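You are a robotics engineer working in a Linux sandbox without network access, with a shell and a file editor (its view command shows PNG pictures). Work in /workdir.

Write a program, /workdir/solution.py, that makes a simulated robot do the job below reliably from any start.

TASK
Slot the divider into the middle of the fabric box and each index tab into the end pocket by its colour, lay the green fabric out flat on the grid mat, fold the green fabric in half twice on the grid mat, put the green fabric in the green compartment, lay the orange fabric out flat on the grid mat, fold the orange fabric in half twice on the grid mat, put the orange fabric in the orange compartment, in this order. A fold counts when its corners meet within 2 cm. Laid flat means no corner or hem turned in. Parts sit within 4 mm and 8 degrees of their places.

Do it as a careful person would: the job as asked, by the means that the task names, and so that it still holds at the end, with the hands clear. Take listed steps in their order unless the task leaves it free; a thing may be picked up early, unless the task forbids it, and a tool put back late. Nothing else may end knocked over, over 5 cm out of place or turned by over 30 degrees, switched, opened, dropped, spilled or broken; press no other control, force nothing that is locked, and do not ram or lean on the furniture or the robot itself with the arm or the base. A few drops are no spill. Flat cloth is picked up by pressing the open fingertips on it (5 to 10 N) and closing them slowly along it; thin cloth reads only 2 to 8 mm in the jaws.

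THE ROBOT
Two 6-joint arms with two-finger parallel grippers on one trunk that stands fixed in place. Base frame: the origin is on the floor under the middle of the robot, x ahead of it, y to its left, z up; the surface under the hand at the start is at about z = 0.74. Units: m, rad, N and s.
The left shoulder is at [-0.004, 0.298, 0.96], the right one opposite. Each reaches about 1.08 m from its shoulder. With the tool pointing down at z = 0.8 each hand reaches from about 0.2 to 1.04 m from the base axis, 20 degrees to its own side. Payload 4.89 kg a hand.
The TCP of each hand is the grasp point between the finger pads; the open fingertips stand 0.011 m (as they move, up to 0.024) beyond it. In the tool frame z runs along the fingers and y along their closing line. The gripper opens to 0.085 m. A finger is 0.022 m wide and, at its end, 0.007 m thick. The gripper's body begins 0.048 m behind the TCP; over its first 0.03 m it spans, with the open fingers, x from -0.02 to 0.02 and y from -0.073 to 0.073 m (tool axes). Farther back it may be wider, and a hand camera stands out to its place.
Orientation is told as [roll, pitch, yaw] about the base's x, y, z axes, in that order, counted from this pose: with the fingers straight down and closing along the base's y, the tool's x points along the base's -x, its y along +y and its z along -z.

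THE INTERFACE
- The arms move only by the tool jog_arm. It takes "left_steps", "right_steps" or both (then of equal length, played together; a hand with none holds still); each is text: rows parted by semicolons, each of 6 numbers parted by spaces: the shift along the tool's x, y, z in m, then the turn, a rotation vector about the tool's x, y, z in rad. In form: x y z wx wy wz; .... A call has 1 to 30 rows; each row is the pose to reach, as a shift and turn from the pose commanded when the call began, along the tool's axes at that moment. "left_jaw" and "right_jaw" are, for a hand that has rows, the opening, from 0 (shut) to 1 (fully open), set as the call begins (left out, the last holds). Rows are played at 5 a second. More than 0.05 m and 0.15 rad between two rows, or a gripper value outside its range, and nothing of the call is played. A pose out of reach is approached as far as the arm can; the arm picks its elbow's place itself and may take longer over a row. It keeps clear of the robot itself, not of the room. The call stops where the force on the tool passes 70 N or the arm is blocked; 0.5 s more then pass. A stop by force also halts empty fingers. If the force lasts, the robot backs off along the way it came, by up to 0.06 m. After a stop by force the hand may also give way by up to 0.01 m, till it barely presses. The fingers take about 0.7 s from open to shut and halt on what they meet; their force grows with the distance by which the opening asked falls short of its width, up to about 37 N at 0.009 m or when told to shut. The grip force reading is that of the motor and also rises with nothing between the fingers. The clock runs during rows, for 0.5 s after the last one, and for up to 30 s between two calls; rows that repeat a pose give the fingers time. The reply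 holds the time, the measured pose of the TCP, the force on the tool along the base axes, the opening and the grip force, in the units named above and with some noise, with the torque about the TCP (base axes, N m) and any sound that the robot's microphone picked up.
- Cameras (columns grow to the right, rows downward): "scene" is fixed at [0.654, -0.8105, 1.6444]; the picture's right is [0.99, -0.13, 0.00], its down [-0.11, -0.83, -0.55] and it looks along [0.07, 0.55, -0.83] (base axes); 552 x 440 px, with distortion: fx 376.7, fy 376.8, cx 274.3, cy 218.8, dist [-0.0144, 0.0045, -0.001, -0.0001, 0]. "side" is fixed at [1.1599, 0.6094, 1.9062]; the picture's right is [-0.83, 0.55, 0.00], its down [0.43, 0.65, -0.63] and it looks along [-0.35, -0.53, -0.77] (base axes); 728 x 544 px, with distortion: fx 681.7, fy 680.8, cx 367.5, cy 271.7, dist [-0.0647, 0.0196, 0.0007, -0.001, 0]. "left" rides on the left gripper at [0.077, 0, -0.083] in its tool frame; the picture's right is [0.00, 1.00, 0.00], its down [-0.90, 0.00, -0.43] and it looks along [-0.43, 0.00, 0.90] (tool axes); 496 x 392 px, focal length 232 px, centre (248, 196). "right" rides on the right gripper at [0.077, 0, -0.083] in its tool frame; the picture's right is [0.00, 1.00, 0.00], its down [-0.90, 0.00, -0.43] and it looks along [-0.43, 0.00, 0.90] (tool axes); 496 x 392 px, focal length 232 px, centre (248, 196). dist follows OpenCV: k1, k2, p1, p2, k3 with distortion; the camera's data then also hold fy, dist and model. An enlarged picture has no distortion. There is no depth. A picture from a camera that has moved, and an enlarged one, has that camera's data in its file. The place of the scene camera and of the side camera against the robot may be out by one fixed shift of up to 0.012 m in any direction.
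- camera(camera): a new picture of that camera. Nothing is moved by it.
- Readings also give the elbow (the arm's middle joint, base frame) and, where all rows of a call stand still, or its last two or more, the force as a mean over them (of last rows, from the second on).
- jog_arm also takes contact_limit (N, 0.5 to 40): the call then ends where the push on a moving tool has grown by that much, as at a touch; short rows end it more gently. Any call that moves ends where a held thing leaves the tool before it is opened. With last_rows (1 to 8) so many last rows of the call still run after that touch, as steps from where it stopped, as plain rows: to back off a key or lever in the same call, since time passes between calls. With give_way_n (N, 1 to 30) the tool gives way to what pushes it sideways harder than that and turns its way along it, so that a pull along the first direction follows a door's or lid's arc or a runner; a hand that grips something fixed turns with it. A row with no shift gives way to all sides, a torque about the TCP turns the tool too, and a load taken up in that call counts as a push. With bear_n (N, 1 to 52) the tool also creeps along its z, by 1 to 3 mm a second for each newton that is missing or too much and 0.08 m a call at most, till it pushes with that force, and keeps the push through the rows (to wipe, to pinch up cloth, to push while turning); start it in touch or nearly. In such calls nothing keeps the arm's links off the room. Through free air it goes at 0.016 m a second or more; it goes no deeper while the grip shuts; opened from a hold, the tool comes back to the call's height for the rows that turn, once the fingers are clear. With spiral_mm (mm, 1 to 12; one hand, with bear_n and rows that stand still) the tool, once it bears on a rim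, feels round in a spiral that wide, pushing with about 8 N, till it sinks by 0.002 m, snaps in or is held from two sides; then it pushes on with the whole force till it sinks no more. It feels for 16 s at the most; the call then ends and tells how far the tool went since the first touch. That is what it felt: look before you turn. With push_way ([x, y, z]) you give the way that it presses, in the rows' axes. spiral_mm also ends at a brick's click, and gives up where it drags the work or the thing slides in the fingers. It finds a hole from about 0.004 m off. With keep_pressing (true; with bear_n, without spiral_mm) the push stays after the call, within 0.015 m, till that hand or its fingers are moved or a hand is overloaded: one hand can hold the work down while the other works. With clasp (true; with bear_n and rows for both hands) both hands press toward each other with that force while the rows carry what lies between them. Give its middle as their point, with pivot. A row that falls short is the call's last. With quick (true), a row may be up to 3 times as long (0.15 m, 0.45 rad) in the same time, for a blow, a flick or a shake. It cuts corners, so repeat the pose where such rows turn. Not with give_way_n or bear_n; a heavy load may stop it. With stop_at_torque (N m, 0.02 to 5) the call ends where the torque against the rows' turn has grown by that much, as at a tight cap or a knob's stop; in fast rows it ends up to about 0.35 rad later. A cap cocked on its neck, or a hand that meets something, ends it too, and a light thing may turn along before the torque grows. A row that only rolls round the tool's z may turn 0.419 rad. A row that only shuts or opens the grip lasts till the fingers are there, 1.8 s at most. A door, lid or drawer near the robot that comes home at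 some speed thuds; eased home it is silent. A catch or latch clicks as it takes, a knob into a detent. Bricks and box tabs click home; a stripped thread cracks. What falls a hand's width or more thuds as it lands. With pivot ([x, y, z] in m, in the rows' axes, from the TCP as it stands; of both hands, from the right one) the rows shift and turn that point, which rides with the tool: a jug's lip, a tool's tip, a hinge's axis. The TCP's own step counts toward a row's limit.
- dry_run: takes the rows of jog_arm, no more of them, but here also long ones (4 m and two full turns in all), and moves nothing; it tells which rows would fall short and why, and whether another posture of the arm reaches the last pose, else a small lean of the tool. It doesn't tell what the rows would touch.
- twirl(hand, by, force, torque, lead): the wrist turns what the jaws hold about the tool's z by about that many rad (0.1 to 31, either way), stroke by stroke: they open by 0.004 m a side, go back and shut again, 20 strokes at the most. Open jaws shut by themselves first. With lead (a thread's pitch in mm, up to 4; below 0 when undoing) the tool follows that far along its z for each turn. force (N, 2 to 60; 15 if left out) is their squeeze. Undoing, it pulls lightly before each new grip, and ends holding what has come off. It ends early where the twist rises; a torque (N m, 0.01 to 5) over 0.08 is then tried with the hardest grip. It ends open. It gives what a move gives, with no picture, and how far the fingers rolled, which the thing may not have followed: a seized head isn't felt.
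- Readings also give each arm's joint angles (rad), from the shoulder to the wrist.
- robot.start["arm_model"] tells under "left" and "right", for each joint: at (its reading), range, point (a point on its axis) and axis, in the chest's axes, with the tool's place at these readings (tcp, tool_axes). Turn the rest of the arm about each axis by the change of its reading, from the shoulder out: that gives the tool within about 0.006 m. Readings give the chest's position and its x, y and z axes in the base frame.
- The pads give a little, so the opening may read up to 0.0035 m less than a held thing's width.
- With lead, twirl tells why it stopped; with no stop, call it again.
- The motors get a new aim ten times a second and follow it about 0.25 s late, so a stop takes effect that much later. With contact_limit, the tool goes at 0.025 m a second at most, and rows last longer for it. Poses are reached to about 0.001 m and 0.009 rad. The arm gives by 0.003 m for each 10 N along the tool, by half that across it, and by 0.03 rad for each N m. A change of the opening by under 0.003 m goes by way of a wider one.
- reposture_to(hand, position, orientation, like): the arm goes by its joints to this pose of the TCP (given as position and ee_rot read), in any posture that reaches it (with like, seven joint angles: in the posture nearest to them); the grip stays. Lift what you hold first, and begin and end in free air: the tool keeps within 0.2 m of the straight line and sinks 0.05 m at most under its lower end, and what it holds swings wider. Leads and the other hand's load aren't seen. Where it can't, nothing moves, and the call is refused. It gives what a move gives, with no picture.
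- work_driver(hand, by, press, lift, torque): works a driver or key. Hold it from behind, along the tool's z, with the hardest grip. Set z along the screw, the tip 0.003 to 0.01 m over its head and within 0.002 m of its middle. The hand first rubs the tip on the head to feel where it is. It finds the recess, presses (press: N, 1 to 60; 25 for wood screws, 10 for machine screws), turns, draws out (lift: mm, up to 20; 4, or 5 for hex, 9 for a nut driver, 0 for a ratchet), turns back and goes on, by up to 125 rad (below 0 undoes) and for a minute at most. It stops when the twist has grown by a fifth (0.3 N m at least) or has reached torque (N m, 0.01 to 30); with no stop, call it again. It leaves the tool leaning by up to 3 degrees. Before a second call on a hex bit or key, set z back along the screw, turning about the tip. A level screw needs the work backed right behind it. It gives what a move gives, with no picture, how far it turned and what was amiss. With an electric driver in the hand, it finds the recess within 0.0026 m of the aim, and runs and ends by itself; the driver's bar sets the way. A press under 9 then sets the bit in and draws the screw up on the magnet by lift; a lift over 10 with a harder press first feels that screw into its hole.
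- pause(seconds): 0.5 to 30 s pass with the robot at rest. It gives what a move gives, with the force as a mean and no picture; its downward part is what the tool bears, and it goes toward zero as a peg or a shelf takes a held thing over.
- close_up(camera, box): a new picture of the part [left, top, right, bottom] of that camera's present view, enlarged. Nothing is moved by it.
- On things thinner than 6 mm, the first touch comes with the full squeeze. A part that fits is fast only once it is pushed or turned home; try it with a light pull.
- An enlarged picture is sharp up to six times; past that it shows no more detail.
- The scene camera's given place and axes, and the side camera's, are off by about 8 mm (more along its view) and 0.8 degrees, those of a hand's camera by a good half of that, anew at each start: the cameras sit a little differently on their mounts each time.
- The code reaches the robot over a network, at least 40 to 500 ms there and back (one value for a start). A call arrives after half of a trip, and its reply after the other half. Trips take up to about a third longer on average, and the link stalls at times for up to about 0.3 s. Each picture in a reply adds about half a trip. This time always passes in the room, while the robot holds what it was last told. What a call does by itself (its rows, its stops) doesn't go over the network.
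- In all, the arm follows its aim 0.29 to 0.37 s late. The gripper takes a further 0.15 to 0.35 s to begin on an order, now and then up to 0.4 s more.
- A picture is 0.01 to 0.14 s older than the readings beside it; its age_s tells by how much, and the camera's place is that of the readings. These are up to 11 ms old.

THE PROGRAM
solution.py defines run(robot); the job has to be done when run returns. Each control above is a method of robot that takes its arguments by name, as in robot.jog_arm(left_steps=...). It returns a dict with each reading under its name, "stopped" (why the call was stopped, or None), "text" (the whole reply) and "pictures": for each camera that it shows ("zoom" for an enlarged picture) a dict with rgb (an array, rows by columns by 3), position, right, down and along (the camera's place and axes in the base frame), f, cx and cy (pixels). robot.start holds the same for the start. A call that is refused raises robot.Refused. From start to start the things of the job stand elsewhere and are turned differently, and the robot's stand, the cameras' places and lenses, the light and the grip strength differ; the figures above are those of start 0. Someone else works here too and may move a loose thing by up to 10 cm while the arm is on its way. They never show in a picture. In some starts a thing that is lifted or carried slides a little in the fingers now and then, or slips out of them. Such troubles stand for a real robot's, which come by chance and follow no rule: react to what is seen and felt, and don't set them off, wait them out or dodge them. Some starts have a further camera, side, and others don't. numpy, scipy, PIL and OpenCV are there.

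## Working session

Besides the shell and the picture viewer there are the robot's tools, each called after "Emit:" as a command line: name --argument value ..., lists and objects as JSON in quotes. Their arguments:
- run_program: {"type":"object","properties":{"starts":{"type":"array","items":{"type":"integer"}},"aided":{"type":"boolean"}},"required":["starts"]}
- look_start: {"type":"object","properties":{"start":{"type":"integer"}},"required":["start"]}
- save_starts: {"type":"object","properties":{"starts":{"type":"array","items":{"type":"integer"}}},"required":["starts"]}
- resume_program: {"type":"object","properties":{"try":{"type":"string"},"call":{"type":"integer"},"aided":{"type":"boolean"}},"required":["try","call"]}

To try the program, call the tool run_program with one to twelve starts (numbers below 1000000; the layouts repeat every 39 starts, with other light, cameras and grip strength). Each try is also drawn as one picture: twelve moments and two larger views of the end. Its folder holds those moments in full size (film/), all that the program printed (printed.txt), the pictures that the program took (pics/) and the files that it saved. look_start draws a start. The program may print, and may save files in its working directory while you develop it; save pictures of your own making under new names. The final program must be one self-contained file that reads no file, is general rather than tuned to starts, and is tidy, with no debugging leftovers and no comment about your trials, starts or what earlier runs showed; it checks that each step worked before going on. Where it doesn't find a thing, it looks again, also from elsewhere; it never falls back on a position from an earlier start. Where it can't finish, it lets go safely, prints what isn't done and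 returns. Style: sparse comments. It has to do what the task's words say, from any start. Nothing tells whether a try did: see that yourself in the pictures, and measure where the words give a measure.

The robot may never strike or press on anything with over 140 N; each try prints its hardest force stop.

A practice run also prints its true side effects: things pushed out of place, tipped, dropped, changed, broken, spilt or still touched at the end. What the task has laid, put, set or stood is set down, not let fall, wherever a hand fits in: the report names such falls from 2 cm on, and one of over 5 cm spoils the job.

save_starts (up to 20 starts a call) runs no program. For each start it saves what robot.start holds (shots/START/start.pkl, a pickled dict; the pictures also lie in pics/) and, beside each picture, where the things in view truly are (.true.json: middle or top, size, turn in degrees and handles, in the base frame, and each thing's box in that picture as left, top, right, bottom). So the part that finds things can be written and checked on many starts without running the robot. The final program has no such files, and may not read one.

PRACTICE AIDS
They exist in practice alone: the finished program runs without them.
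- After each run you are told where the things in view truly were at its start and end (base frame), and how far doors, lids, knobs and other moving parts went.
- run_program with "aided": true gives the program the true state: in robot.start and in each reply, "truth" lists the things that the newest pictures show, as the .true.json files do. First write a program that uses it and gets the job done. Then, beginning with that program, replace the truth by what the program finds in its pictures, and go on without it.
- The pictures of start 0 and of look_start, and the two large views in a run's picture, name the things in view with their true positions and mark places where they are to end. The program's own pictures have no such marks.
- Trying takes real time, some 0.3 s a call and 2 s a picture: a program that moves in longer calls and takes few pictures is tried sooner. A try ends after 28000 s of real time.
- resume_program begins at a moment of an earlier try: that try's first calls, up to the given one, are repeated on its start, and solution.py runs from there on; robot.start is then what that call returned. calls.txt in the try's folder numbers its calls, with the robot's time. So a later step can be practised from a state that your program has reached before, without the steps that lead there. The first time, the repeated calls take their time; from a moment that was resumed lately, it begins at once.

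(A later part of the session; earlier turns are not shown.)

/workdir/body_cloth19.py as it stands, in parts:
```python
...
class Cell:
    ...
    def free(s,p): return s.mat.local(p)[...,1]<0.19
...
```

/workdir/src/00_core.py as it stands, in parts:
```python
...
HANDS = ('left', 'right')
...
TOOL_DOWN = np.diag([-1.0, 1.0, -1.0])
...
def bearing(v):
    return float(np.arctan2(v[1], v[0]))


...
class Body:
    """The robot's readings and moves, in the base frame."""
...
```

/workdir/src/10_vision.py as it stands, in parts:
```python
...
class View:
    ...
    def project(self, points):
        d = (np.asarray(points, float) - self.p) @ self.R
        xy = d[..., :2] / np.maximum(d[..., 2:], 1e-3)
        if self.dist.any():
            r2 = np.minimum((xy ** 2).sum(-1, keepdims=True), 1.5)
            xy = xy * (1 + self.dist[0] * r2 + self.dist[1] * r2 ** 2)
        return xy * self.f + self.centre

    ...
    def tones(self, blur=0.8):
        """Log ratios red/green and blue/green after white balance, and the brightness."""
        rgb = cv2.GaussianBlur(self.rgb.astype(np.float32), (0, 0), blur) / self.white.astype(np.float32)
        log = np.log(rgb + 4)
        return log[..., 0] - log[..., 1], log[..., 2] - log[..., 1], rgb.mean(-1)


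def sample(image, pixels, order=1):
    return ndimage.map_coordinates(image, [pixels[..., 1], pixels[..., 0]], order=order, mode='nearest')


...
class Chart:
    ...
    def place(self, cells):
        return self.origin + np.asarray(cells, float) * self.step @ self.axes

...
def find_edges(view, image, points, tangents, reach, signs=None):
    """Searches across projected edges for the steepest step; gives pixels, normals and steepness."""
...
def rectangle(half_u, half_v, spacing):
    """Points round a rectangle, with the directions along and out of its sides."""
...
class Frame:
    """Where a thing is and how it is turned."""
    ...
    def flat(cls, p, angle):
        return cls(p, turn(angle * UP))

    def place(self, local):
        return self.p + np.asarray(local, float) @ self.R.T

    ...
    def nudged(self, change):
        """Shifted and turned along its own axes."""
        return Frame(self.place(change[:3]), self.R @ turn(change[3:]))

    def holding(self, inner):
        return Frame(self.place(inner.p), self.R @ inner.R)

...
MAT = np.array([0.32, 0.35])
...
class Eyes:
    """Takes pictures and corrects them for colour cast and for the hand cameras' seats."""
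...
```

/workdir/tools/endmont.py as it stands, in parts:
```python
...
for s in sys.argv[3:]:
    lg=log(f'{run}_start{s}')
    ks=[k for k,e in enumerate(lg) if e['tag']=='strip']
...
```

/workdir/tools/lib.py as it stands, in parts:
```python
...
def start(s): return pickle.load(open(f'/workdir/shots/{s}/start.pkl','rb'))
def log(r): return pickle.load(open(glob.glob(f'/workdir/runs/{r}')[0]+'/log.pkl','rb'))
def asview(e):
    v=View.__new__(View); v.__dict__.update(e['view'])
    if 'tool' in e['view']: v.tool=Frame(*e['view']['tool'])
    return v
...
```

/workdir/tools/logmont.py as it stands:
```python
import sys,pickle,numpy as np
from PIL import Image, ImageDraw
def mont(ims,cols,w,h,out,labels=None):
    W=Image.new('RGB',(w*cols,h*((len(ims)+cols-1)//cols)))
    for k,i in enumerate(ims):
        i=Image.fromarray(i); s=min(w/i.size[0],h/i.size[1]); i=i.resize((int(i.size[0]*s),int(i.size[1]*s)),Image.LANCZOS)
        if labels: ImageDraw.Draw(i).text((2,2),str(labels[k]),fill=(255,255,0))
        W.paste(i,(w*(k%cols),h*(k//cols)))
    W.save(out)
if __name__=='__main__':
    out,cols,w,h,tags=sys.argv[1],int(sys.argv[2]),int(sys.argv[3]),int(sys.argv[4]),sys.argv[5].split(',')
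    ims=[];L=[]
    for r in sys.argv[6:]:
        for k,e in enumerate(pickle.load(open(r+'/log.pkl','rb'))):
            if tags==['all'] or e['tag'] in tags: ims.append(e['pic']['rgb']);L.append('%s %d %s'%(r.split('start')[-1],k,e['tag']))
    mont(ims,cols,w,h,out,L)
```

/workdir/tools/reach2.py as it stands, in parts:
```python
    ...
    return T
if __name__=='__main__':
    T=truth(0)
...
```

```bash
cd /workdir; sed -e 's/right \[/[/' runs/020_start1/notes.txt | cut -c1-230; for s in 3 4 8; do echo == $s; grep -E 'lean|closed|lifted|hover|held|OFF|height|end|spiral|LOST' runs/020_start$s/notes.txt | cut -c1-200; done
```

```text
[26 39 47] mat [ 0.7244 -0.2252  0.7401] -8.57991287449256 {'left': array([-0.0032,  0.0021,  0.0016,  0.0051,  0.0057, -0.0046]), 'right': array([-0.0027,  0.0005, -0.0026, -0.0013,  0.0008, -0.0077])} 0.612933006
[33 48 60] unreachable rack
[37 54 69] divider [0.97, -0.267, 0.779] -123.0 0
[37 54 69] lean 10.0
[41 62 78] at [0.9704, -0.268, 0.8153] [-0.002, -0.176, -0.578] F [-0.6, -0.1, 0.2] w 0.0824 0.0 None
[41 62 78] err [-0.0013 -0.0006  0.001 ] [ 0.0024 -0.0015  0.002 ]
[42 64 81] closed [0.9705, -0.2674, 0.8208] [0.002, -0.176, -0.578] F [-1.4, -0.2, 8.8] w 0.0584 37.3 None
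[43 66 83] OFF right 0.0044 0.003 stopped in row 2 (right hand): the held thing left the tool; the commanded pose is now the measured one
[43 66 83] lifted [0.9692, -0.2669, 0.8367] [0.0, -0.174, -0.578] F [-0.7, -0.1, 2.1] w 0.0 28.1 stopped in row 2 (right hand): the held thing left the tool; the commanded pose is now the measured one
[44 66 85] OFF right 0.3632 0.422 stopped in row 3 (right hand): the held thing left the tool; the commanded pose is now the measured one
[44 66 85] hover [0.9619, -0.2711, 0.8434] [-0.002, -0.171, -0.579] F [1.3, -0.5, -1.4] w 0.0 30.6 stopped in row 3 (right hand): the held thing left the tool; the commanded pose is now the measured one
[44 66 85] err [-0.1988 -0.2975  0.0622] [0.0745 0.0039 0.4156]
[48 66 91] held truth ([0.97, -0.267, 0.779], -123.0, 0) expected [ 0.9623 -0.2714  0.8063]
[48 66 91] LOST
[50 68 94] green index tab [0.906, -0.285, 0.774] -123.0 0
[50 68 94] lean 0.0
[54 73 100] at [0.9076, -0.2849, 0.8037] [0.007, 0.002, -0.578] F [0.1, 0.1, 0.4] w 0.0721 0.1 None
[54 73 100] err [-0.0013  0.001   0.0008] [-0.007  0.002  0.002]
[55 75 103] closed [0.9076, -0.2847, 0.8044] [0.007, 0.002, -0.578] F [-0.2, 0.6, -0.2] w 0.0509 37.7 None
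[56 76 105] lifted [0.9079, -0.2847, 0.8281] [0.007, 0.002, -0.578] F [-0.4, -0.1, -0.4] w 0.0509 38.1 None
[57 82 111] hover [0.6282, 0.0812, 0.8577] [-0.003, 0.0, -0.157] F [-0.3, 0.2, 0.2] w 0.0498 36.0 None
[57 82 111] err [ 0.0017 -0.0018  0.0008] [ 0.003  -0.     -0.0001]
[61 82 117] held truth ([0.626, 0.081, 0.828], -99.0, 2) expected [0.6282 0.0811 0.8272]
[62 85 120] down [0.6303, 0.082, 0.8424] [-0.001, 0.0, -0.157] F [-0.5, 0.2, 0.8] w 0.0498 36.2 stopped in row 11 (right hand): the force on the tool changed by as much as was asked; the commanded pose now lies on the row's line, 
[62 85 120] height 0.037900000000000045
[65 94 133] OFF right 0.0255 0.017 stopped in row 3 (right hand): it sank and bears again, or is held from two sides; the commanded pose is now the measured one
[65 94 133] spiral time: 93.7 left_position: [0.4517, 0.3008, 1.0474] left_ee_rot: [-0.002, -0.005, -0.005] left_wrist_force: [-0.5, -0.6, -0.5] left_mean force: [0.01, 0.02, 0.07] left_moment: [0.01, 0.0, -0.03] left_gripper_widt
[65 94 133] height [0.0005 0.0028 0.0154]
[66 95 136] down [0.633, 0.0819, 0.8198] [0.014, 0.0, -0.157] F [-0.5, 0.1, 1.7] w 0.0498 35.9 stopped in row 2 (right hand): the force on the tool changed by as much as was asked; the commanded pose now lies on the row's line, as
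[66 95 136] height 0.01529999999999998
[72 98 144] end (array([-0.1761, -0.0006,  0.05  ]), -99.0, 0) [0.805, 0.055, 0.765]
[74 100 147] orange index tab [0.96, -0.201, 0.774] -123.0 0
[74 100 147] lean 40.0
[78 106 154] at [0.9534, -0.1967, 0.8083] [0.005, -0.7, -0.579] F [-0.4, 0.4, 0.3] w 0.072 0.0 None
[78 106 154] err [-0.0015  0.     -0.0007] [-0.003  -0.0019  0.0023]
[79 108 158] closed [0.9536, -0.1969, 0.8086] [0.009, -0.698, -0.583] F [1.1, 0.4, 0.2] w 0.05 37.9 None
[80 109 159] lifted [0.9522, -0.196, 0.8323] [0.009, -0.696, -0.583] F [-0.5, -0.7, -0.5] w 0.05 37.5 None
[81 112 164] hover [0.9703, 0.0267, 0.8585] [-0.007, -0.7, -0.155] F [-0.2, -0.5, -0.7] w 0.05 38.0 None
[81 112 164] err [ 0.002  -0.0021  0.0013] [ 0.0057 -0.0019 -0.0016]
[85 112 171] held truth ([0.978, 0.025, 0.824], -99.0, 1) expected [0.9788 0.0252 0.8257]
[86 116 175] down [0.9726, 0.0303, 0.8438] [0.001, -0.698, -0.153] F [0.3, -0.6, 0.6] w 0.05 37.7 stopped in row 12 (right hand): the force on the tool changed by as much as was asked; the commanded pose now lies on the row's line
[86 116 175] height 0.03702542520950902
[89 121 184] OFF right 0.0225 0.006 stopped in row 3 (right hand): it sank and bears again, or is held from two sides; the commanded pose is now the measured one
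[89 121 184] spiral time: 121.0 left_position: [0.4516, 0.3008, 1.0474] left_ee_rot: [-0.002, -0.005, -0.005] left_wrist_force: [-1.2, 0.4, -0.6] left_mean force: [-0.08, -0.02, -0.18] left_moment: [0.03, -0.01, 0.0] left_gripper_
[89 121 184] height [-0.0022  0.0005  0.0177]
[90 122 187] down [0.9721, 0.0307, 0.8245] [0.0, -0.702, -0.152] F [-0.4, -0.2, 0.3] w 0.05 37.4 stopped in row 3 (right hand): the force on the tool changed by as much as was asked; the commanded pose now lies on the row's line, 
[90 122 187] height 0.017725425209509038
[96 126 195] end (array([0.1769, 0.0017, 0.05  ]), -99.0, 0) [0.805, 0.055, 0.765]
[101 135 207] DONE
== 3
[37 54 69] lean 25.0
[42 65 79] closed right [1.0107, -0.2128, 0.825] [0.003, -0.443, -0.576] F [-3.5, -1.4, 11.8] w 0.0537 28.4 None
[43 66 81] OFF right 0.0072 0.003 stopped in row 2 (right hand): the held thing left the tool; the commanded pose is now the measured one
[43 66 81] lifted right [1.0091, -0.2145, 0.8352] [0.002, -0.442, -0.573] F [-1.4, 0.0, 4.9] w 0.0003 20.8 stopped in row 2 (right hand): the held thing left the tool; the commanded pose is now the me
[44 67 83] OFF right 0.3405 0.416 stopped in row 3 (right hand): the held thing left the tool; the commanded pose is now the measured one
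[44 67 83] hover right [1.0019, -0.2182, 0.8394] [-0.003, -0.435, -0.572] F [1.2, -0.9, -0.8] w 0.0003 24.9 stopped in row 3 (right hand): the held thing left the tool; the commanded pose is now the m
[48 67 90] held truth ([1.014, -0.215, 0.779], -123.0, 0) expected [ 1.0045 -0.22    0.8012]
[48 67 90] LOST
[50 69 93] lean 5.0
[55 76 100] closed right [0.9504, -0.2359, 0.8047] [0.001, -0.086, -0.574] F [0.1, -0.5, 0.0] w 0.05 30.7 None
[56 77 103] lifted right [0.9495, -0.2346, 0.8302] [0.003, -0.086, -0.574] F [-0.9, -1.2, 0.1] w 0.05 30.9 None
[57 81 108] hover right [0.6292, 0.0802, 0.8621] [-0.002, -0.086, -0.154] F [-0.7, 0.4, 0.6] w 0.05 30.8 None
[61 81 114] held truth ([0.629, 0.08, 0.832], -99.0, 0) expected [0.6294 0.0801 0.8307]
[62 84 118] height 0.03731929551889501
[65 92 130] OFF right 0.0251 0.007 stopped in row 3 (right hand): it sank and bears again, or is held from two sides; the commanded pose is now the measured one
[65 92 130] spiral time: 92.0 left_position: [0.4475, 0.2994, 1.0469] left_ee_rot: [-0.002, -0.007, -0.001] left_wrist_force: [-0.9, 0.0, 0.4] left_mean force: [0.02, 0.04, 0.08] left_moment: [-0.02, 
[65 92 130] height [-0.0029  0.0023  0.015 ]
[66 93 132] height 0.014919295518895037
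[72 97 141] end (array([-0.1766,  0.0024,  0.05  ]), -99.0, 0) [0.805, 0.056, 0.765]
[74 98 144] lean 40.0
[79 106 153] closed right [0.9978, -0.1483, 0.8083] [-0.005, -0.702, -0.576] F [-0.2, -0.8, 0.8] w 0.0504 31.3 None
[80 107 155] lifted right [0.996, -0.1464, 0.8304] [-0.005, -0.702, -0.576] F [-0.4, -0.5, 0.2] w 0.0504 31.0 None
[81 110 158] hover right [0.9712, 0.0304, 0.8638] [0.0, -0.698, -0.152] F [0.5, 0.8, -0.6] w 0.0504 30.7 None
[85 110 164] held truth ([0.978, 0.029, 0.83], -98.0, 2) expected [0.9797 0.0291 0.831 ]
[86 113 167] height 0.045425425209508985
[89 135 200] OFF right 0.0448 0.022 stopped in row 3 (right hand): it sank and bears again, or is held from two sides; the commanded pose is now the measured one
[89 135 200] spiral time: 135.1 left_position: [0.4475, 0.2995, 1.0469] left_ee_rot: [-0.002, -0.007, -0.001] left_wrist_force: [0.6, -0.7, -0.1] left_mean force: [-0.06, -0.07, -0.01] left_moment: [0
[89 135 200] height [ 0.0033 -0.0084  0.0039]
[90 136 202] height 0.004225425209509082
[96 140 210] end (array([ 0.1626, -0.0036,  0.034 ]), -99.0, 10) [0.806, 0.056, 0.765]
== 4
[61 97 126] lean 0.0
[66 108 138] closed right [0.9397, -0.3001, 0.8154] [0.002, -0.002, -0.14] F [0.0, -0.5, 3.0] w 0.0621 20.6 None
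[67 111 140] OFF right 0.0009 0.003 stopped in row 3 (right hand): the held thing left the tool; the commanded pose is now the measured one
[67 111 140] lifted right [0.9378, -0.3021, 0.8386] [0.0, -0.004, -0.14] F [-1.5, 0.2, -0.8] w 0.0 15.9 stopped in row 3 (right hand): the held thing left the tool; the commanded pose is now the measu
[68 115 145] hover right [0.8034, 0.0552, 0.8713] [-0.005, 0.0, -0.159] F [-0.3, -0.1, -0.3] w 0.0 15.6 None
[72 115 153] held truth ([0.938, -0.302, 0.779], -98.0, 0) expected [0.8034 0.055  0.8358]
[72 115 153] LOST
[74 119 156] lean 0.0
[79 130 167] closed right [0.8856, -0.3447, 0.8056] [-0.004, 0.0, -0.141] F [-0.6, 0.2, -0.4] w 0.0499 22.5 None
[80 132 169] lifted right [0.8875, -0.3439, 0.8288] [-0.004, 0.0, -0.141] F [-0.2, -0.3, 0.1] w 0.0499 22.2 None
[81 136 174] OFF right 0.1347 0.011 stopped in row 16 (right hand): the held thing left the tool; the commanded pose is now the measured one
[81 136 174] hover right [0.6563, -0.0447, 0.8936] [0.002, 0.005, -0.148] F [-0.5, 0.3, -0.5] w 0.0 16.4 stopped in row 16 (right hand): the held thing left the tool; the commanded pose is now the mea
[85 136 182] held truth ([0.73, -0.165, 0.768], -98.0, 0) expected [ 0.6562 -0.0446  0.8631]
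[85 136 182] LOST
[87 140 185] lean 40.0
[92 150 195] closed right [0.8918, -0.2452, 0.8071] [-0.002, -0.698, -0.138] F [0.3, 0.1, 0.3] w 0.0505 21.9 None
[93 152 198] lifted right [0.8947, -0.2449, 0.8337] [-0.002, -0.698, -0.138] F [-0.1, 0.4, -0.4] w 0.0505 22.1 None
[94 156 202] hover right [0.9695, 0.0258, 0.8607] [0.0, -0.703, -0.159] F [0.1, 0.1, -0.2] w 0.0505 21.8 None
[98 156 209] held truth ([0.979, 0.024, 0.828], -99.0, 0) expected [0.9781 0.0244 0.828 ]
[99 162 214] height 0.035725425209509054
[102 169 223] OFF right 0.0225 0.006 stopped in row 3 (right hand): it sank and bears again, or is held from two sides; the commanded pose is now the measured one
[102 169 223] spiral time: 168.8 left_position: [0.4489, 0.2988, 1.0512] left_ee_rot: [0.0, 0.006, 0.0] left_wrist_force: [0.8, -0.8, -0.2] left_mean force: [0.11, -0.01, -0.11] left_moment: [-0.01, 0
[102 169 223] height [-0.0018 -0.0009  0.0165]
[103 171 226] height 0.01652542520950906
[109 176 236] end (array([0.1769, 0.0017, 0.05  ]), -99.0, 0) [0.805, 0.056, 0.765]
== 8
[59 76 102] lean 14.999999999999998
[64 85 112] closed right [0.9887, -0.2397, 0.8191] [0.0, -0.27, -0.016] F [-1.2, 0.3, 8.0] w 0.0598 33.5 None
[65 87 114] OFF right 0.0048 0.001 stopped in row 2 (right hand): the held thing left the tool; the commanded pose is now the measured one
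[65 87 114] lifted right [0.9885, -0.2367, 0.8371] [0.0, -0.269, -0.016] F [-0.7, -0.1, 1.2] w 0.0 23.8 stopped in row 2 (right hand): the held thing left the tool; the commanded pose is now the measu
[66 88 116] OFF right 0.3463 0.139 stopped in row 3 (right hand): the held thing left the tool; the commanded pose is now the measured one
[66 88 116] hover right [0.9823, -0.2404, 0.8429] [-0.001, -0.267, -0.018] F [1.3, -1.2, 0.3] w 0.0 27.0 stopped in row 3 (right hand): the held thing left the tool; the commanded pose is now the meas
[70 88 123] held truth ([0.99, -0.237, 0.779], -91.0, 0) expected [ 0.9835 -0.2405  0.8053]
[70 88 123] LOST
[72 91 126] lean 0.0
[77 98 136] closed right [0.9456, -0.2883, 0.8055] [0.0, -0.002, -0.016] F [-0.2, 0.7, 0.6] w 0.0504 34.0 None
[78 100 138] lifted right [0.9478, -0.2877, 0.8303] [0.0, -0.002, -0.016] F [0.5, 0.0, 1.1] w 0.0504 33.5 None
[79 104 143] hover right [0.628, 0.0845, 0.8599] [0.0, 0.005, -0.157] F [-0.5, -0.5, -0.5] w 0.0504 33.5 None
[83 104 150] held truth ([0.628, 0.085, 0.829], -99.0, 2) expected [0.6278 0.0845 0.8294]
[84 108 153] height 0.04500000000000004
[87 117 166] OFF right 0.0098 0.010 stopped in row 3 (right hand): it sank and bears again, or is held from two sides; the commanded pose is now the measured one
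[87 117 166] spiral time: 116.6 left_position: [0.4462, 0.2989, 1.0525] left_ee_rot: [0.0, 0.005, -0.002] left_wrist_force: [0.3, 0.0, 0.4] left_mean force: [-0.02, 0.04, -0.02] left_moment: [-0.01, -
[87 117 166] height [-0.0003 -0.0006  0.0386]
[88 118 169] height 0.0383
[94 122 179] end (array([-0.1332,  0.0224,  0.008 ]), -104.0, 90) [0.805, 0.055, 0.765]
[96 125 182] lean 40.0
[101 134 191] closed right [0.9407, -0.1873, 0.8037] [0.003, -0.7, -0.004] F [0.0, 0.6, 0.4] w 0.05 33.6 None
[102 135 193] lifted right [0.9375, -0.1889, 0.833] [0.003, -0.7, -0.004] F [-0.2, 0.8, 0.5] w 0.05 34.5 None
[103 139 198] hover right [0.9699, 0.0295, 0.858] [-0.009, -0.698, -0.145] F [0.3, 0.8, -0.2] w 0.05 33.2 None
[107 139 204] held truth ([0.977, 0.028, 0.829], -99.0, 0) expected [0.9783 0.028  0.8252]
[108 143 208] height 0.040925425209509037
[111 153 221] OFF right 0.0311 0.006 stopped in row 3 (right hand): it sank and bears again, or is held from two sides; the commanded pose is now the measured one
[111 153 221] spiral time: 152.6 left_position: [0.4462, 0.2991, 1.0525] left_ee_rot: [0.0, 0.005, -0.002] left_wrist_force: [-0.5, 1.0, 1.1] left_mean force: [-0.07, 0.05, -0.12] left_moment: [-0.03,
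[111 153 221] height [0.0005 0.0018 0.0128]
[112 154 223] height 0.012825425209509023
[118 158 232] end (array([ 0.1772, -0.0003,  0.05  ]), -99.0, 0) [0.805, 0.055, 0.765]
```

```bash
cd /workdir/tools; python3 logmont.py ../view/a.png 6 320 255 wide,rack,pre,hover,held,outside,after,seated,empty ../runs/020_start1
```

```text
(no output)
```

View /workdir/view/a.png

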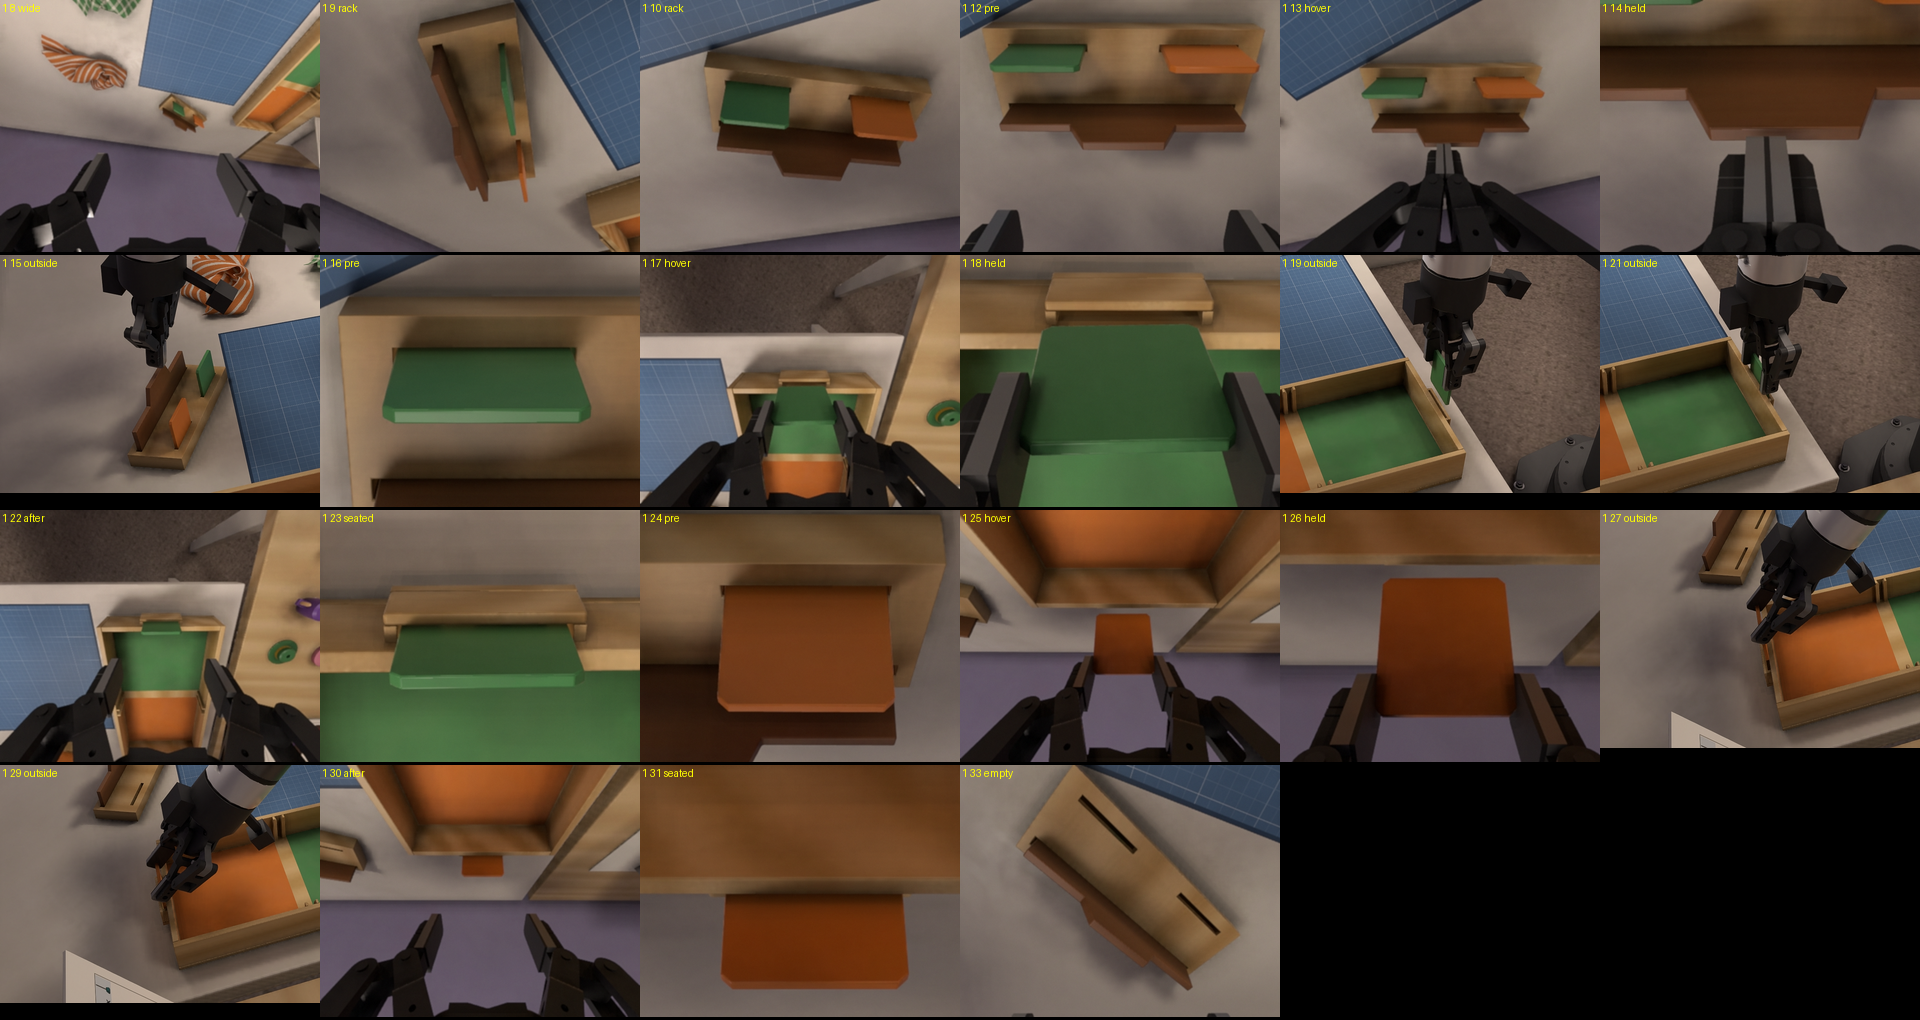

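```bash
cd /workdir; grep -H 'left the tool' runs/01[2-9]*/notes.txt | grep OFF | sed -e 's/runs\///; s/\/notes.txt//; s/; the commanded.*//; s/stopped in//; s/: the held thing left the tool//' | awk '{split($1,a,"_start"); split(a[2],b,":"); print b[1], a[1], $2, $5, $6}' | sort -n | awk '{printf "%s%s", ($1!=p?"\n"$1": ":" | "), $2" t"$3" "$4; p=$1}'; echo; grep -h "hover\|closed" runs/020_start{0,2,5,11}/notes.txt | grep -o 'closed\|hover\| w 0.[0-9]* [0-9.]*' | paste - - | paste - - - - - -
```

```text
1: 015 t124 left | 015 t124 right | 015 t159 left | 015 t159 right | 015 t211 left | 015 t211 right | 015 t59 left | 015 t59 right | 019 t59 right
3: 013 t152 left | 013 t152 right | 014 t211 left | 014 t211 right | 015 t62 left | 015 t62 right
4: 012 t68 right
5: 014 t36 left | 014 t36 right | 015 t152 left | 015 t152 right | 015 t195 left | 015 t195 right | 015 t62 left | 015 t62 right | 016 t77 left | 016 t77 right
6: 014 t33 left | 014 t33 right | 017 t301 left | 017 t301 right
7: 015 t194 left | 015 t194 right | 015 t245 left | 015 t245 right | 015 t55 left | 015 t55 right
8: 012 t127 left | 012 t127 right
9: 013 t84 left | 013 t84 right | 015 t49 right
10: 012 t57 right | 017 t238 left | 017 t238 right | 017 t80 left | 017 t80 right
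11: 015 t104 left | 015 t104 right | 015 t145 left | 015 t145 right | 015 t60 left | 015 t60 right | 018 t35 left | 018 t35 right
closed	 w 0.0635 35.2	hover	 w 0.0001 28.7	closed	 w 0.0503 36.6	hover	 w 0.0503 37.1	closed	 w 0.05 36.9	hover	 w 0.05 36.9
closed	 w 0.0541 26.6	hover	 w 0.0002 20.9	closed	 w 0.05 28.7	hover	 w 0.05 29.0	closed	 w 0.0502 28.8	hover	 w 0.0502 29.0
closed	 w 0.0586 37.1	hover	 w 0.0002 28.8	closed	 w 0.0502 37.5	hover	 w 0.0502 37.3	closed	 w 0.0501 38.1	hover	 w 0.0501 37.6
closed	 w 0.0527 37.4	hover	 w 0.0 19.8	closed	 w 0.0497 39.0	hover	 w 0.0497 38.6	closed	 w 0.05 39.3	hover	 w 0.05 39.1
```

```bash
cd /workdir/tools; python3 logmont.py ../view/a.png 6 320 255 box,detail ../runs/020_start0
```

```text
(no output)
```

View /workdir/view/a.png

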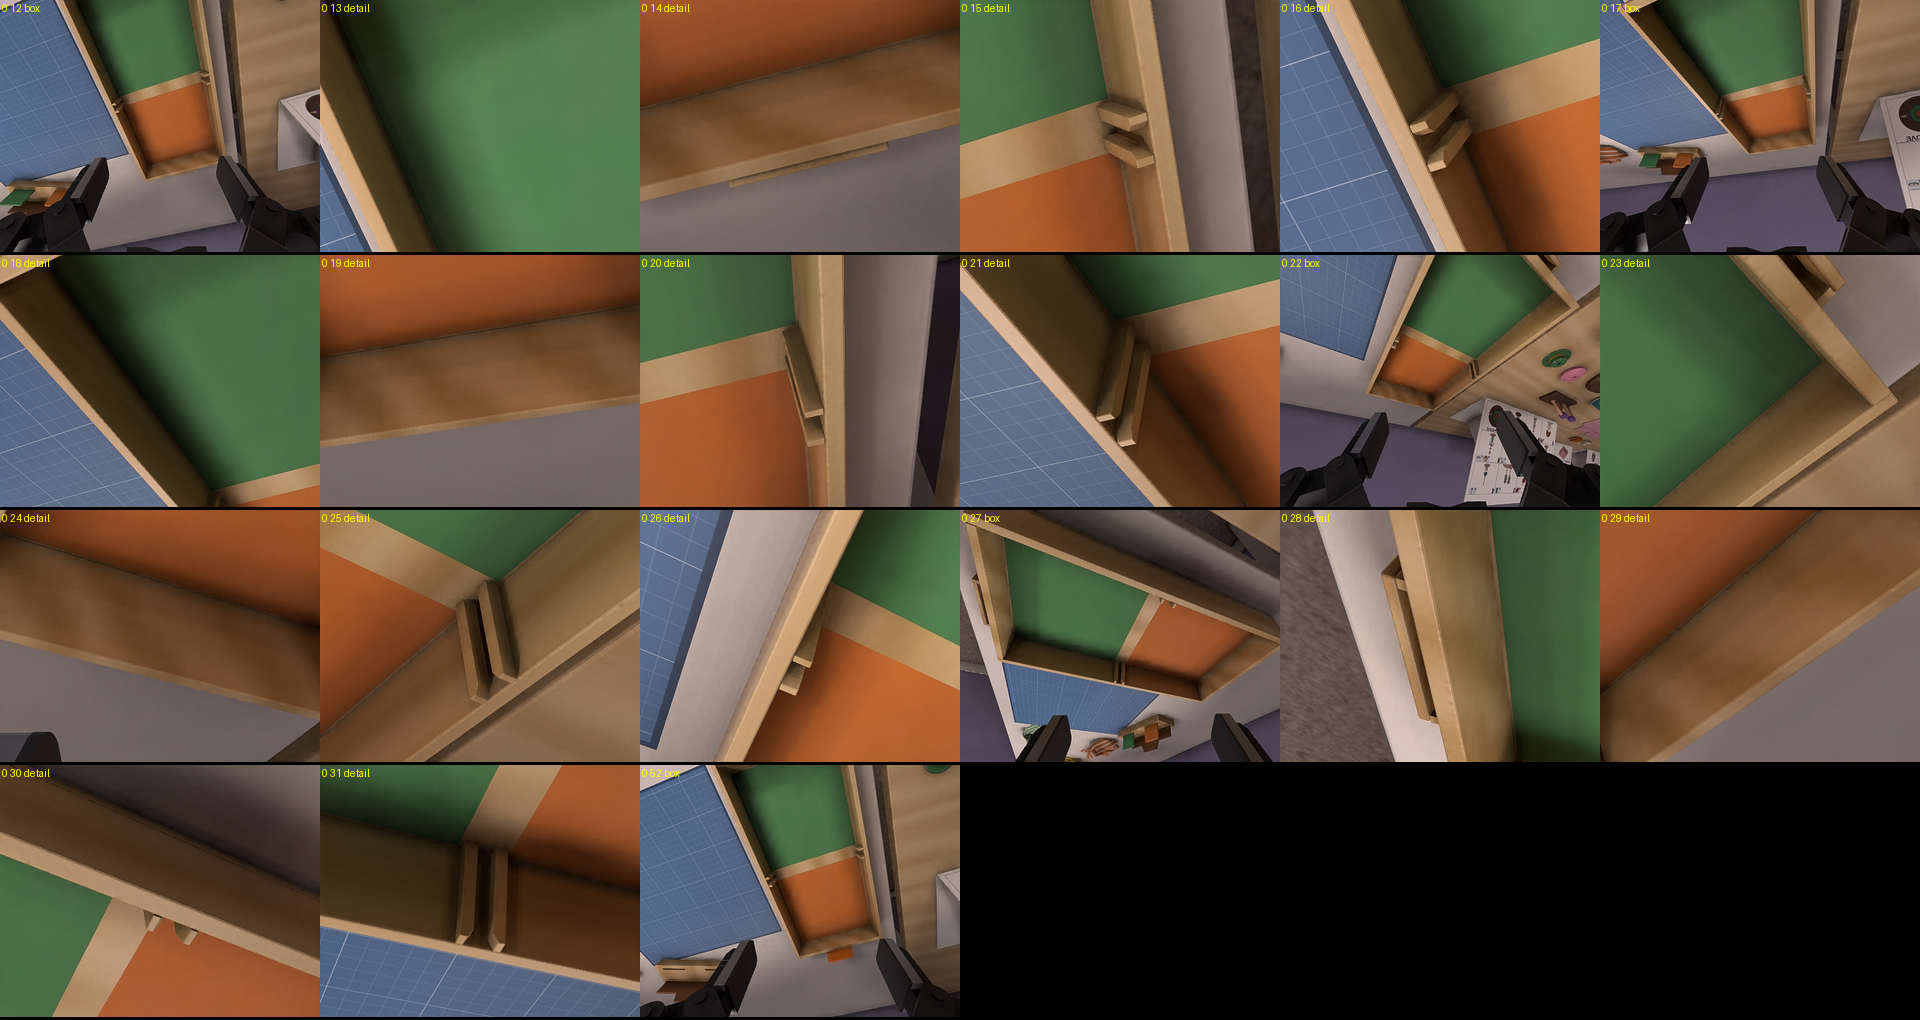

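```bash
cd /workdir/tools; grep -h ' mat ' ../runs/020*/notes.txt | cut -c1-230; cat > cal2.py <<'E'
from lib import *
def raw(e,mount):
    v=asview(e); F=v.tool.holding(mount); v.p,v.R=F.p,F.R; return v
def shots_of(run,s,tags=('cal',)):
    E=Eyes(Body(type('R',(),{'start':start(s)}))); lg=log(f'{run}_start{s}')
    return [(e['cam'],raw(e,E.mounts[e['cam']])) for e in lg if e['tag'] in tags]
def calib(shots,mat,free):
    points,tangents,normals=rectangle(*(MAT/2),0.008); hands=['left','right']
    given=[Frame(v.p,v.R) for _,v in shots]; f0=[v.f.copy() for _,v in shots]
    spread=np.r_[[.05,.05,free.get('z',1e-6)],.2,np.tile([.006]*3+[.012]*3,2),[free.get('size',1e-6)]*2,[free.get('f',1e-6)]*2,[free.get('bias',1e-6)]*2,[free.get('k',1e-6)]*2]
    def seat(x):
        for (h,v),F,f in zip(shots,given,f0):
            i=hands.index(h); m=F.nudged(x[4+6*i:10+6*i]); v.p,v.R=m.p,m.R; v.f=f*(1+x[18+i]); v.dist=np.array([x[22+i],0,0,0,0])
        return mat.nudged(np.r_[x[:3],0,0,x[3]])
    def pts(x): return points+normals*[x[16],x[17],0]
    def misses(x):
        pl=seat(x).place(pts(x)); return [((v.project(pl[k])-f)*a).sum(1)+x[20+hands.index(h)] for (h,v),(k,f,a) in zip(shots,edges)]
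    x=np.zeros(len(spread)); tones=[(v.tones(),np.sqrt(v.rgb[...,0].astype(np.float32))) for _,v in shots]
    for reach in(24,12,6,3,2):
        now,edges=seat(x),[]
        for (_,v),((red,blue,bright),image) in zip(shots,tones):
            found,across,steep=find_edges(v,image,now.place(pts(x)),tangents@now.R.T,reach,normals@now.R.T)
            keep=(steep>.1)&(sample(blue-red,found-6*across)>.2)&(np.abs(sample(blue-red,found+5*across))<.15); edges.append((keep,found[keep],across[keep]))
        x=least_squares(lambda x:np.r_[np.concatenate(misses(x)),.7*x/spread],x,x_scale=spread,loss='soft_l1',f_scale=reach/5,max_nfev=12).x
    return seat(x),x,[np.median(np.abs(m)) for m in misses(x)]
if __name__=='__main__':
  for free in({},{'size':.003},{'size':.003,'z':.01},{'size':.003,'f':.02,'k':.05}):
    print(free)
    for s in(0,1,2,3,4,5,8,11):
        m,x,r=calib(shots_of('020',s),Frame.flat([.725,-.226,.74],np.radians(-9)),free)
        print(s,(m.p*1000).round(1),'%.2f'%np.degrees(bearing(m.R[:,0])),(x[[4,5,6,10,11,12]]*1000).round(1),(x[16:20]*1000).round(1),x[22:].round(3),np.round(np.mean(r),3))
E
python3 cal2.py
```

```text
[26 46 54] mat [ 0.7262 -0.2259  0.7413] -9.422837254142605 {'left': array([ 0.0011, -0.001 ,  0.0014, -0.0034, -0.004 ,  0.0143]), 'right': array([-0.0008,  0.0016, -0.0032, -0.002 , -0.0014,  0.0133])} 0.47648483100000005
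[26 39 47] mat [ 0.7244 -0.2252  0.7401] -8.57991287449256 {'left': array([-0.0032,  0.0021,  0.0016,  0.0051,  0.0057, -0.0046]), 'right': array([-0.0027,  0.0005, -0.0026, -0.0013,  0.0008, -0.0077])} 0.612933006
[26 41 48] mat [ 0.724  -0.2272  0.7372] -8.859582020440778 {'left': array([-0.0036, -0.0056, -0.0051,  0.0013,  0.0054,  0.0006]), 'right': array([-0.0006,  0.0033, -0.0024,  0.0027, -0.0072, -0.0051])} 0.5461379169999998
[26 38 49] mat [ 0.7255 -0.2269  0.7382] -8.9773076167187 {'left': array([-0.0026, -0.0017,  0.0037,  0.0008,  0.0064, -0.0012]), 'right': array([-0.0034, -0.0038,  0.0007, -0.0066, -0.0003,  0.0027])} 0.6226920069999999
[26 38 46] mat [ 0.7258 -0.2249  0.7424] -9.223114394537834 {'left': array([ 0.0036,  0.0019, -0.0087,  0.0055, -0.0005,  0.0002]), 'right': array([-0.0003, -0.0013, -0.0166, -0.0049,  0.0057, -0.0015])} 0.5884834059999999
[26 49 56] mat [ 0.7253 -0.226   0.7398] -9.038349508024323 {'left': array([ 0.0039, -0.0018, -0.0033, -0.0037,  0.0029, -0.0086]), 'right': array([ 0.0013, -0.0061, -0.0062,  0.0048,  0.0039,  0.0033])} 0.6187772870000001
[26 41 47] mat [ 0.7241 -0.2247  0.741 ] -8.410531260765934 {'left': array([-0.0019, -0.0011, -0.0036, -0.0029,  0.0066, -0.0065]), 'right': array([-0.0053, -0.0005,  0.0023, -0.0014, -0.0006, -0.0101])} 0.6667917669999999
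[26 42 50] mat [ 0.7256 -0.225   0.7419] -8.814808459883192 {'left': array([-0.0011, -0.0074, -0.0039, -0.0067, -0.0032,  0.0021]), 'right': array([ 0.0016, -0.0015, -0.0031,  0.0054,  0.008 , -0.0014])} 0.6798944900000001
{}
0 [ 726.5 -225.9  740. ] -9.30 [ 0.2 -1.9  2.2 -0.5  1.7 -1.8] [ 0. -0.  0.  0.] [ 0. -0.] 0.166
1 [ 724.4 -225.1  740. ] -8.27 [-5.4  1.8  1.5 -1.2  0.8 -2.3] [-0.  0.  0. -0.] [-0.  0.] nan
2 [ 725.2 -226.8  740. ] -9.05 [-1.1 -0.6  2.6 -3.4 -3.8 -1. ] [-0.  0. -0. -0.] [-0.  0.] nan
3 [ 726.3 -225.   740. ] -8.92 [  1.5   0.8  -7.4   0.6  -1.2 -14.2] [ 0. -0.  0.  0.] [ 0. -0.] 0.25
4 [ 725.3 -226.   740. ] -9.15 [ 4.8 -1.8 -3.4  1.3 -6.1 -6.4] [ 0. -0. -0. -0.] [ 0. -0.] 0.107
5 [ 724.3 -224.7  740. ] -8.33 [-3.2 -1.6 -3.2 -4.9 -0.1  3.4] [-0.  0.  0. -0.] [-0.  0.] nan
8 [ 725.9 -225.1  740. ] -8.72 [-2.1 -8.1 -2.9  2.1 -1.3 -1.1] [ 0. -0.  0.  0.] [ 0. -0.] 0.198
11 [ 723.4 -227.2  740. ] -9.03 [-1.7 -4.3 -6.8 -1.3  3.  -5.4] [-0.  0. -0. -0.] [-0.  0.] 0.283
{'size': 0.003}
0 [ 726.5 -226.   740. ] -9.30 [-0.2 -2.2  3.2 -0.3  1.4 -0.8] [-0.4 -0.6  0.   0. ] [ 0. -0.] 0.158
1 [ 724.5 -225.2  740. ] -8.25 [-5.1  2.4 -0.8 -1.2  1.4 -4.6] [ 1.1  1.3  0.  -0. ] [-0.  0.] nan
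2 [ 725.2 -226.8  740. ] -9.04 [-1.1 -0.8  3.7 -3.5 -4.1  0.1] [-0.6 -0.5 -0.  -0. ] [-0.  0.] nan
3 [ 726.3 -225.1  740. ] -8.93 [  1.    0.6  -7.1   0.8  -1.1 -13.9] [ 0.  -0.3  0.   0. ] [ 0. -0.] 0.24
4 [ 725.3 -226.   740. ] -9.16 [ 4.8 -1.9 -3.2  1.3 -6.1 -6.1] [-0.1 -0.1 -0.  -0. ] [ 0. -0.] 0.107
5 [ 724.3 -224.8  740. ] -8.32 [-2.8 -0.7 -7.1 -4.9  1.  -0.6] [ 1.9  2.2  0.  -0. ] [-0. -0.] nan
8 [ 726.  -225.1  740. ] -8.73 [-2.3 -8.2 -2.9  2.2 -1.3 -1.2] [ 0.1 -0.1  0.   0. ] [ 0. -0.] 0.19
11 [ 723.4 -227.1  740. ] -9.02 [-1.2 -4.2 -6.2 -1.6  2.9 -4.7] [-0.5 -0.2 -0.  -0. ] [-0.  0.] 0.266
{'size': 0.003, 'z': 0.01}
0 [ 726.2 -225.9  741.4] -9.48 [ 1.1 -1.5  3.3 -0.8  1.1 -1.3] [-0.9 -1.  -0.   0. ] [ 0. -0.] 0.142
1 [ 724.4 -225.2  740.1] -8.26 [-5.   2.5 -0.8 -1.3  1.4 -4.7] [ 1.   1.2  0.  -0. ] [-0.  0.] nan
2 [ 725.5 -227.   738.1] -8.91 [-3.  -1.3  2.4 -2.9 -3.4 -0.5] [ 0.7  0.7 -0.   0. ] [ 0. -0.] nan
3 [ 725.8 -224.9  742.5] -9.24 [  3.4   1.4  -5.9  -0.3  -1.9 -13.7] [-1.3 -1.5 -0.   0. ] [ 0. -0.] 0.141
4 [ 725.3 -226.   740. ] -9.16 [ 4.7 -1.9 -3.1  1.3 -6.1 -6.1] [-0.1 -0.1 -0.  -0. ] [ 0. -0.] 0.107
5 [ 724.1 -224.7  741.2] -8.37 [-2.2 -0.6 -6.  -5.1  0.6 -0.1] [ 1.1  1.3  0.  -0. ] [-0.  0.] nan
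8 [ 725.6 -225.   742. ] -8.82 [-1.2 -7.7 -1.8  1.6 -2.1 -1. ] [-1.  -1.2 -0.   0. ] [-0. -0.] 0.112
11 [ 724.  -227.2  737.1] -8.85 [-3.4 -5.1 -7.1 -0.5  3.7 -4.4] [ 0.9  1.1  0.  -0. ] [-0.  0.] 0.144
{'size': 0.003, 'f': 0.02, 'k': 0.05}
0 [ 726.3 -226.   740. ] -9.35 [ 0.2 -2.5  3.7 -0.3  1.1 -1.4] [-1.9 -2.3  4.7 11.6] [0.011 0.001] 0.153
1 [ 724.9 -225.   740. ] -8.40 [-3.7  3.3 -4.1 -2.8  0.3  4.2] [  2.7   3.    2.4 -36.7] [-0.003 -0.002] nan
2 [ 725.3 -226.8  740. ] -9.01 [-2.  -0.3  4.  -3.7 -3.8  0.5] [  1.2   1.4 -10.3 -12.1] [-0.008 -0.001] nan
3 [ 726.2 -225.1  740. ] -9.08 [  2.1   0.2  -6.8   0.7  -1.5 -15.4] [-1.9 -2.3  7.  17.1] [ 0.015 -0.   ] 0.217
4 [ 725.4 -226.   740. ] -9.15 [ 4.7 -1.6 -3.7  1.3 -6.2 -5.4] [ 0.5  0.5 -2.1 -5.2] [-0.    -0.002] 0.117
5 [ 724.5 -224.7  740. ] -8.42 [-2.1 -0.2 -9.9 -5.2  0.6  2.9] [  3.1   3.4   2.7 -16.7] [-0.002 -0.004] nan
8 [ 725.9 -225.2  740. ] -8.73 [-2.4 -8.6 -2.5  2.4 -1.4 -2.2] [-1.2 -1.5  5.9 11.5] [0.007 0.001] 0.179
11 [ 723.7 -227.   740. ] -8.95 [-2.2 -3.8 -5.4 -1.7  2.8 -1.2] [  1.7   2.1 -11.6 -22.6] [-0.015 -0.004] 0.224
numpy/_core/fromnumeric.py:3860: RuntimeWarning: Mean of empty slice.
  return _methods._mean(a, axis=axis, dtype=dtype,
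numpy/_core/_methods.py:144: RuntimeWarning: invalid value encountered in scalar divide
  ret = ret.dtype.type(ret / rcount)
```

```bash
cd /workdir/tools; cat > t1.py <<'E'
from lib import *
for s in range(12):
    out={h:[] for h in HANDS}
    for r in('018','019'):
        for e in log(f'{r}_start{s}'):
            if e['tag']!='parted': continue
            h=e['cam']; rd=e['read']; w=rd[h+'_gripper_width']; R=Rotation.from_euler('xyz',rd[h+'_ee_rot']).as_matrix()@TOOL_DOWN
            if R[2,2]>-0.998: continue
            tip=np.interp(w,[0,.036,.052,.068,.084],[.0245,.0235,.021,.0175,.0115])
            out[h].append((rd[h+'_position'][2]-tip-abs(R[2,1])*(w/2+.007)-.74)*1000)
    print(s,{h:np.round(v,1).tolist() for h,v in out.items()})
E
python3 t1.py; python3 logmont.py ../view/a.png 8 240 190 cal ../runs/020_start{1,2,5}
```

```text
0 {'left': [], 'right': [0.6, -2.0, -0.2]}
1 {'left': [-0.1], 'right': [0.8, -0.7, -1.7, 0.7, -1.3, 0.4, -0.1]}
2 {'left': [], 'right': [0.6, 0.7, 0.7]}
3 {'left': [], 'right': [0.6, 0.8, -0.2, 0.7, -1.8, -0.2, 0.8]}
4 {'left': [], 'right': [-2.8, 0.6]}
5 {'left': [], 'right': [0.7, -4.2, 0.6, 0.7, 0.7]}
6 {'left': [], 'right': [-1.6, 0.8, -1.6, 0.5, -2.1, 0.4, 0.7]}
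7 {'left': [], 'right': [-1.8, -2.2, 0.5, 0.6, 0.8, -2.6]}
8 {'left': [], 'right': [0.9, -0.9, 0.1]}
9 {'left': [], 'right': [0.9]}
10 {'left': [-0.3], 'right': [1.0, 0.8, 0.6, 0.3, 0.0, 0.3, 0.7, 0.8]}
11 {'left': [-0.8], 'right': [0.2, 0.7, 0.9, 0.3, -0.8, -29.7, -3.5, 0.3, -4.2, 0.7, 0.4, -2.1, 0.6, -0.1, -2.6, 0.9]}
```

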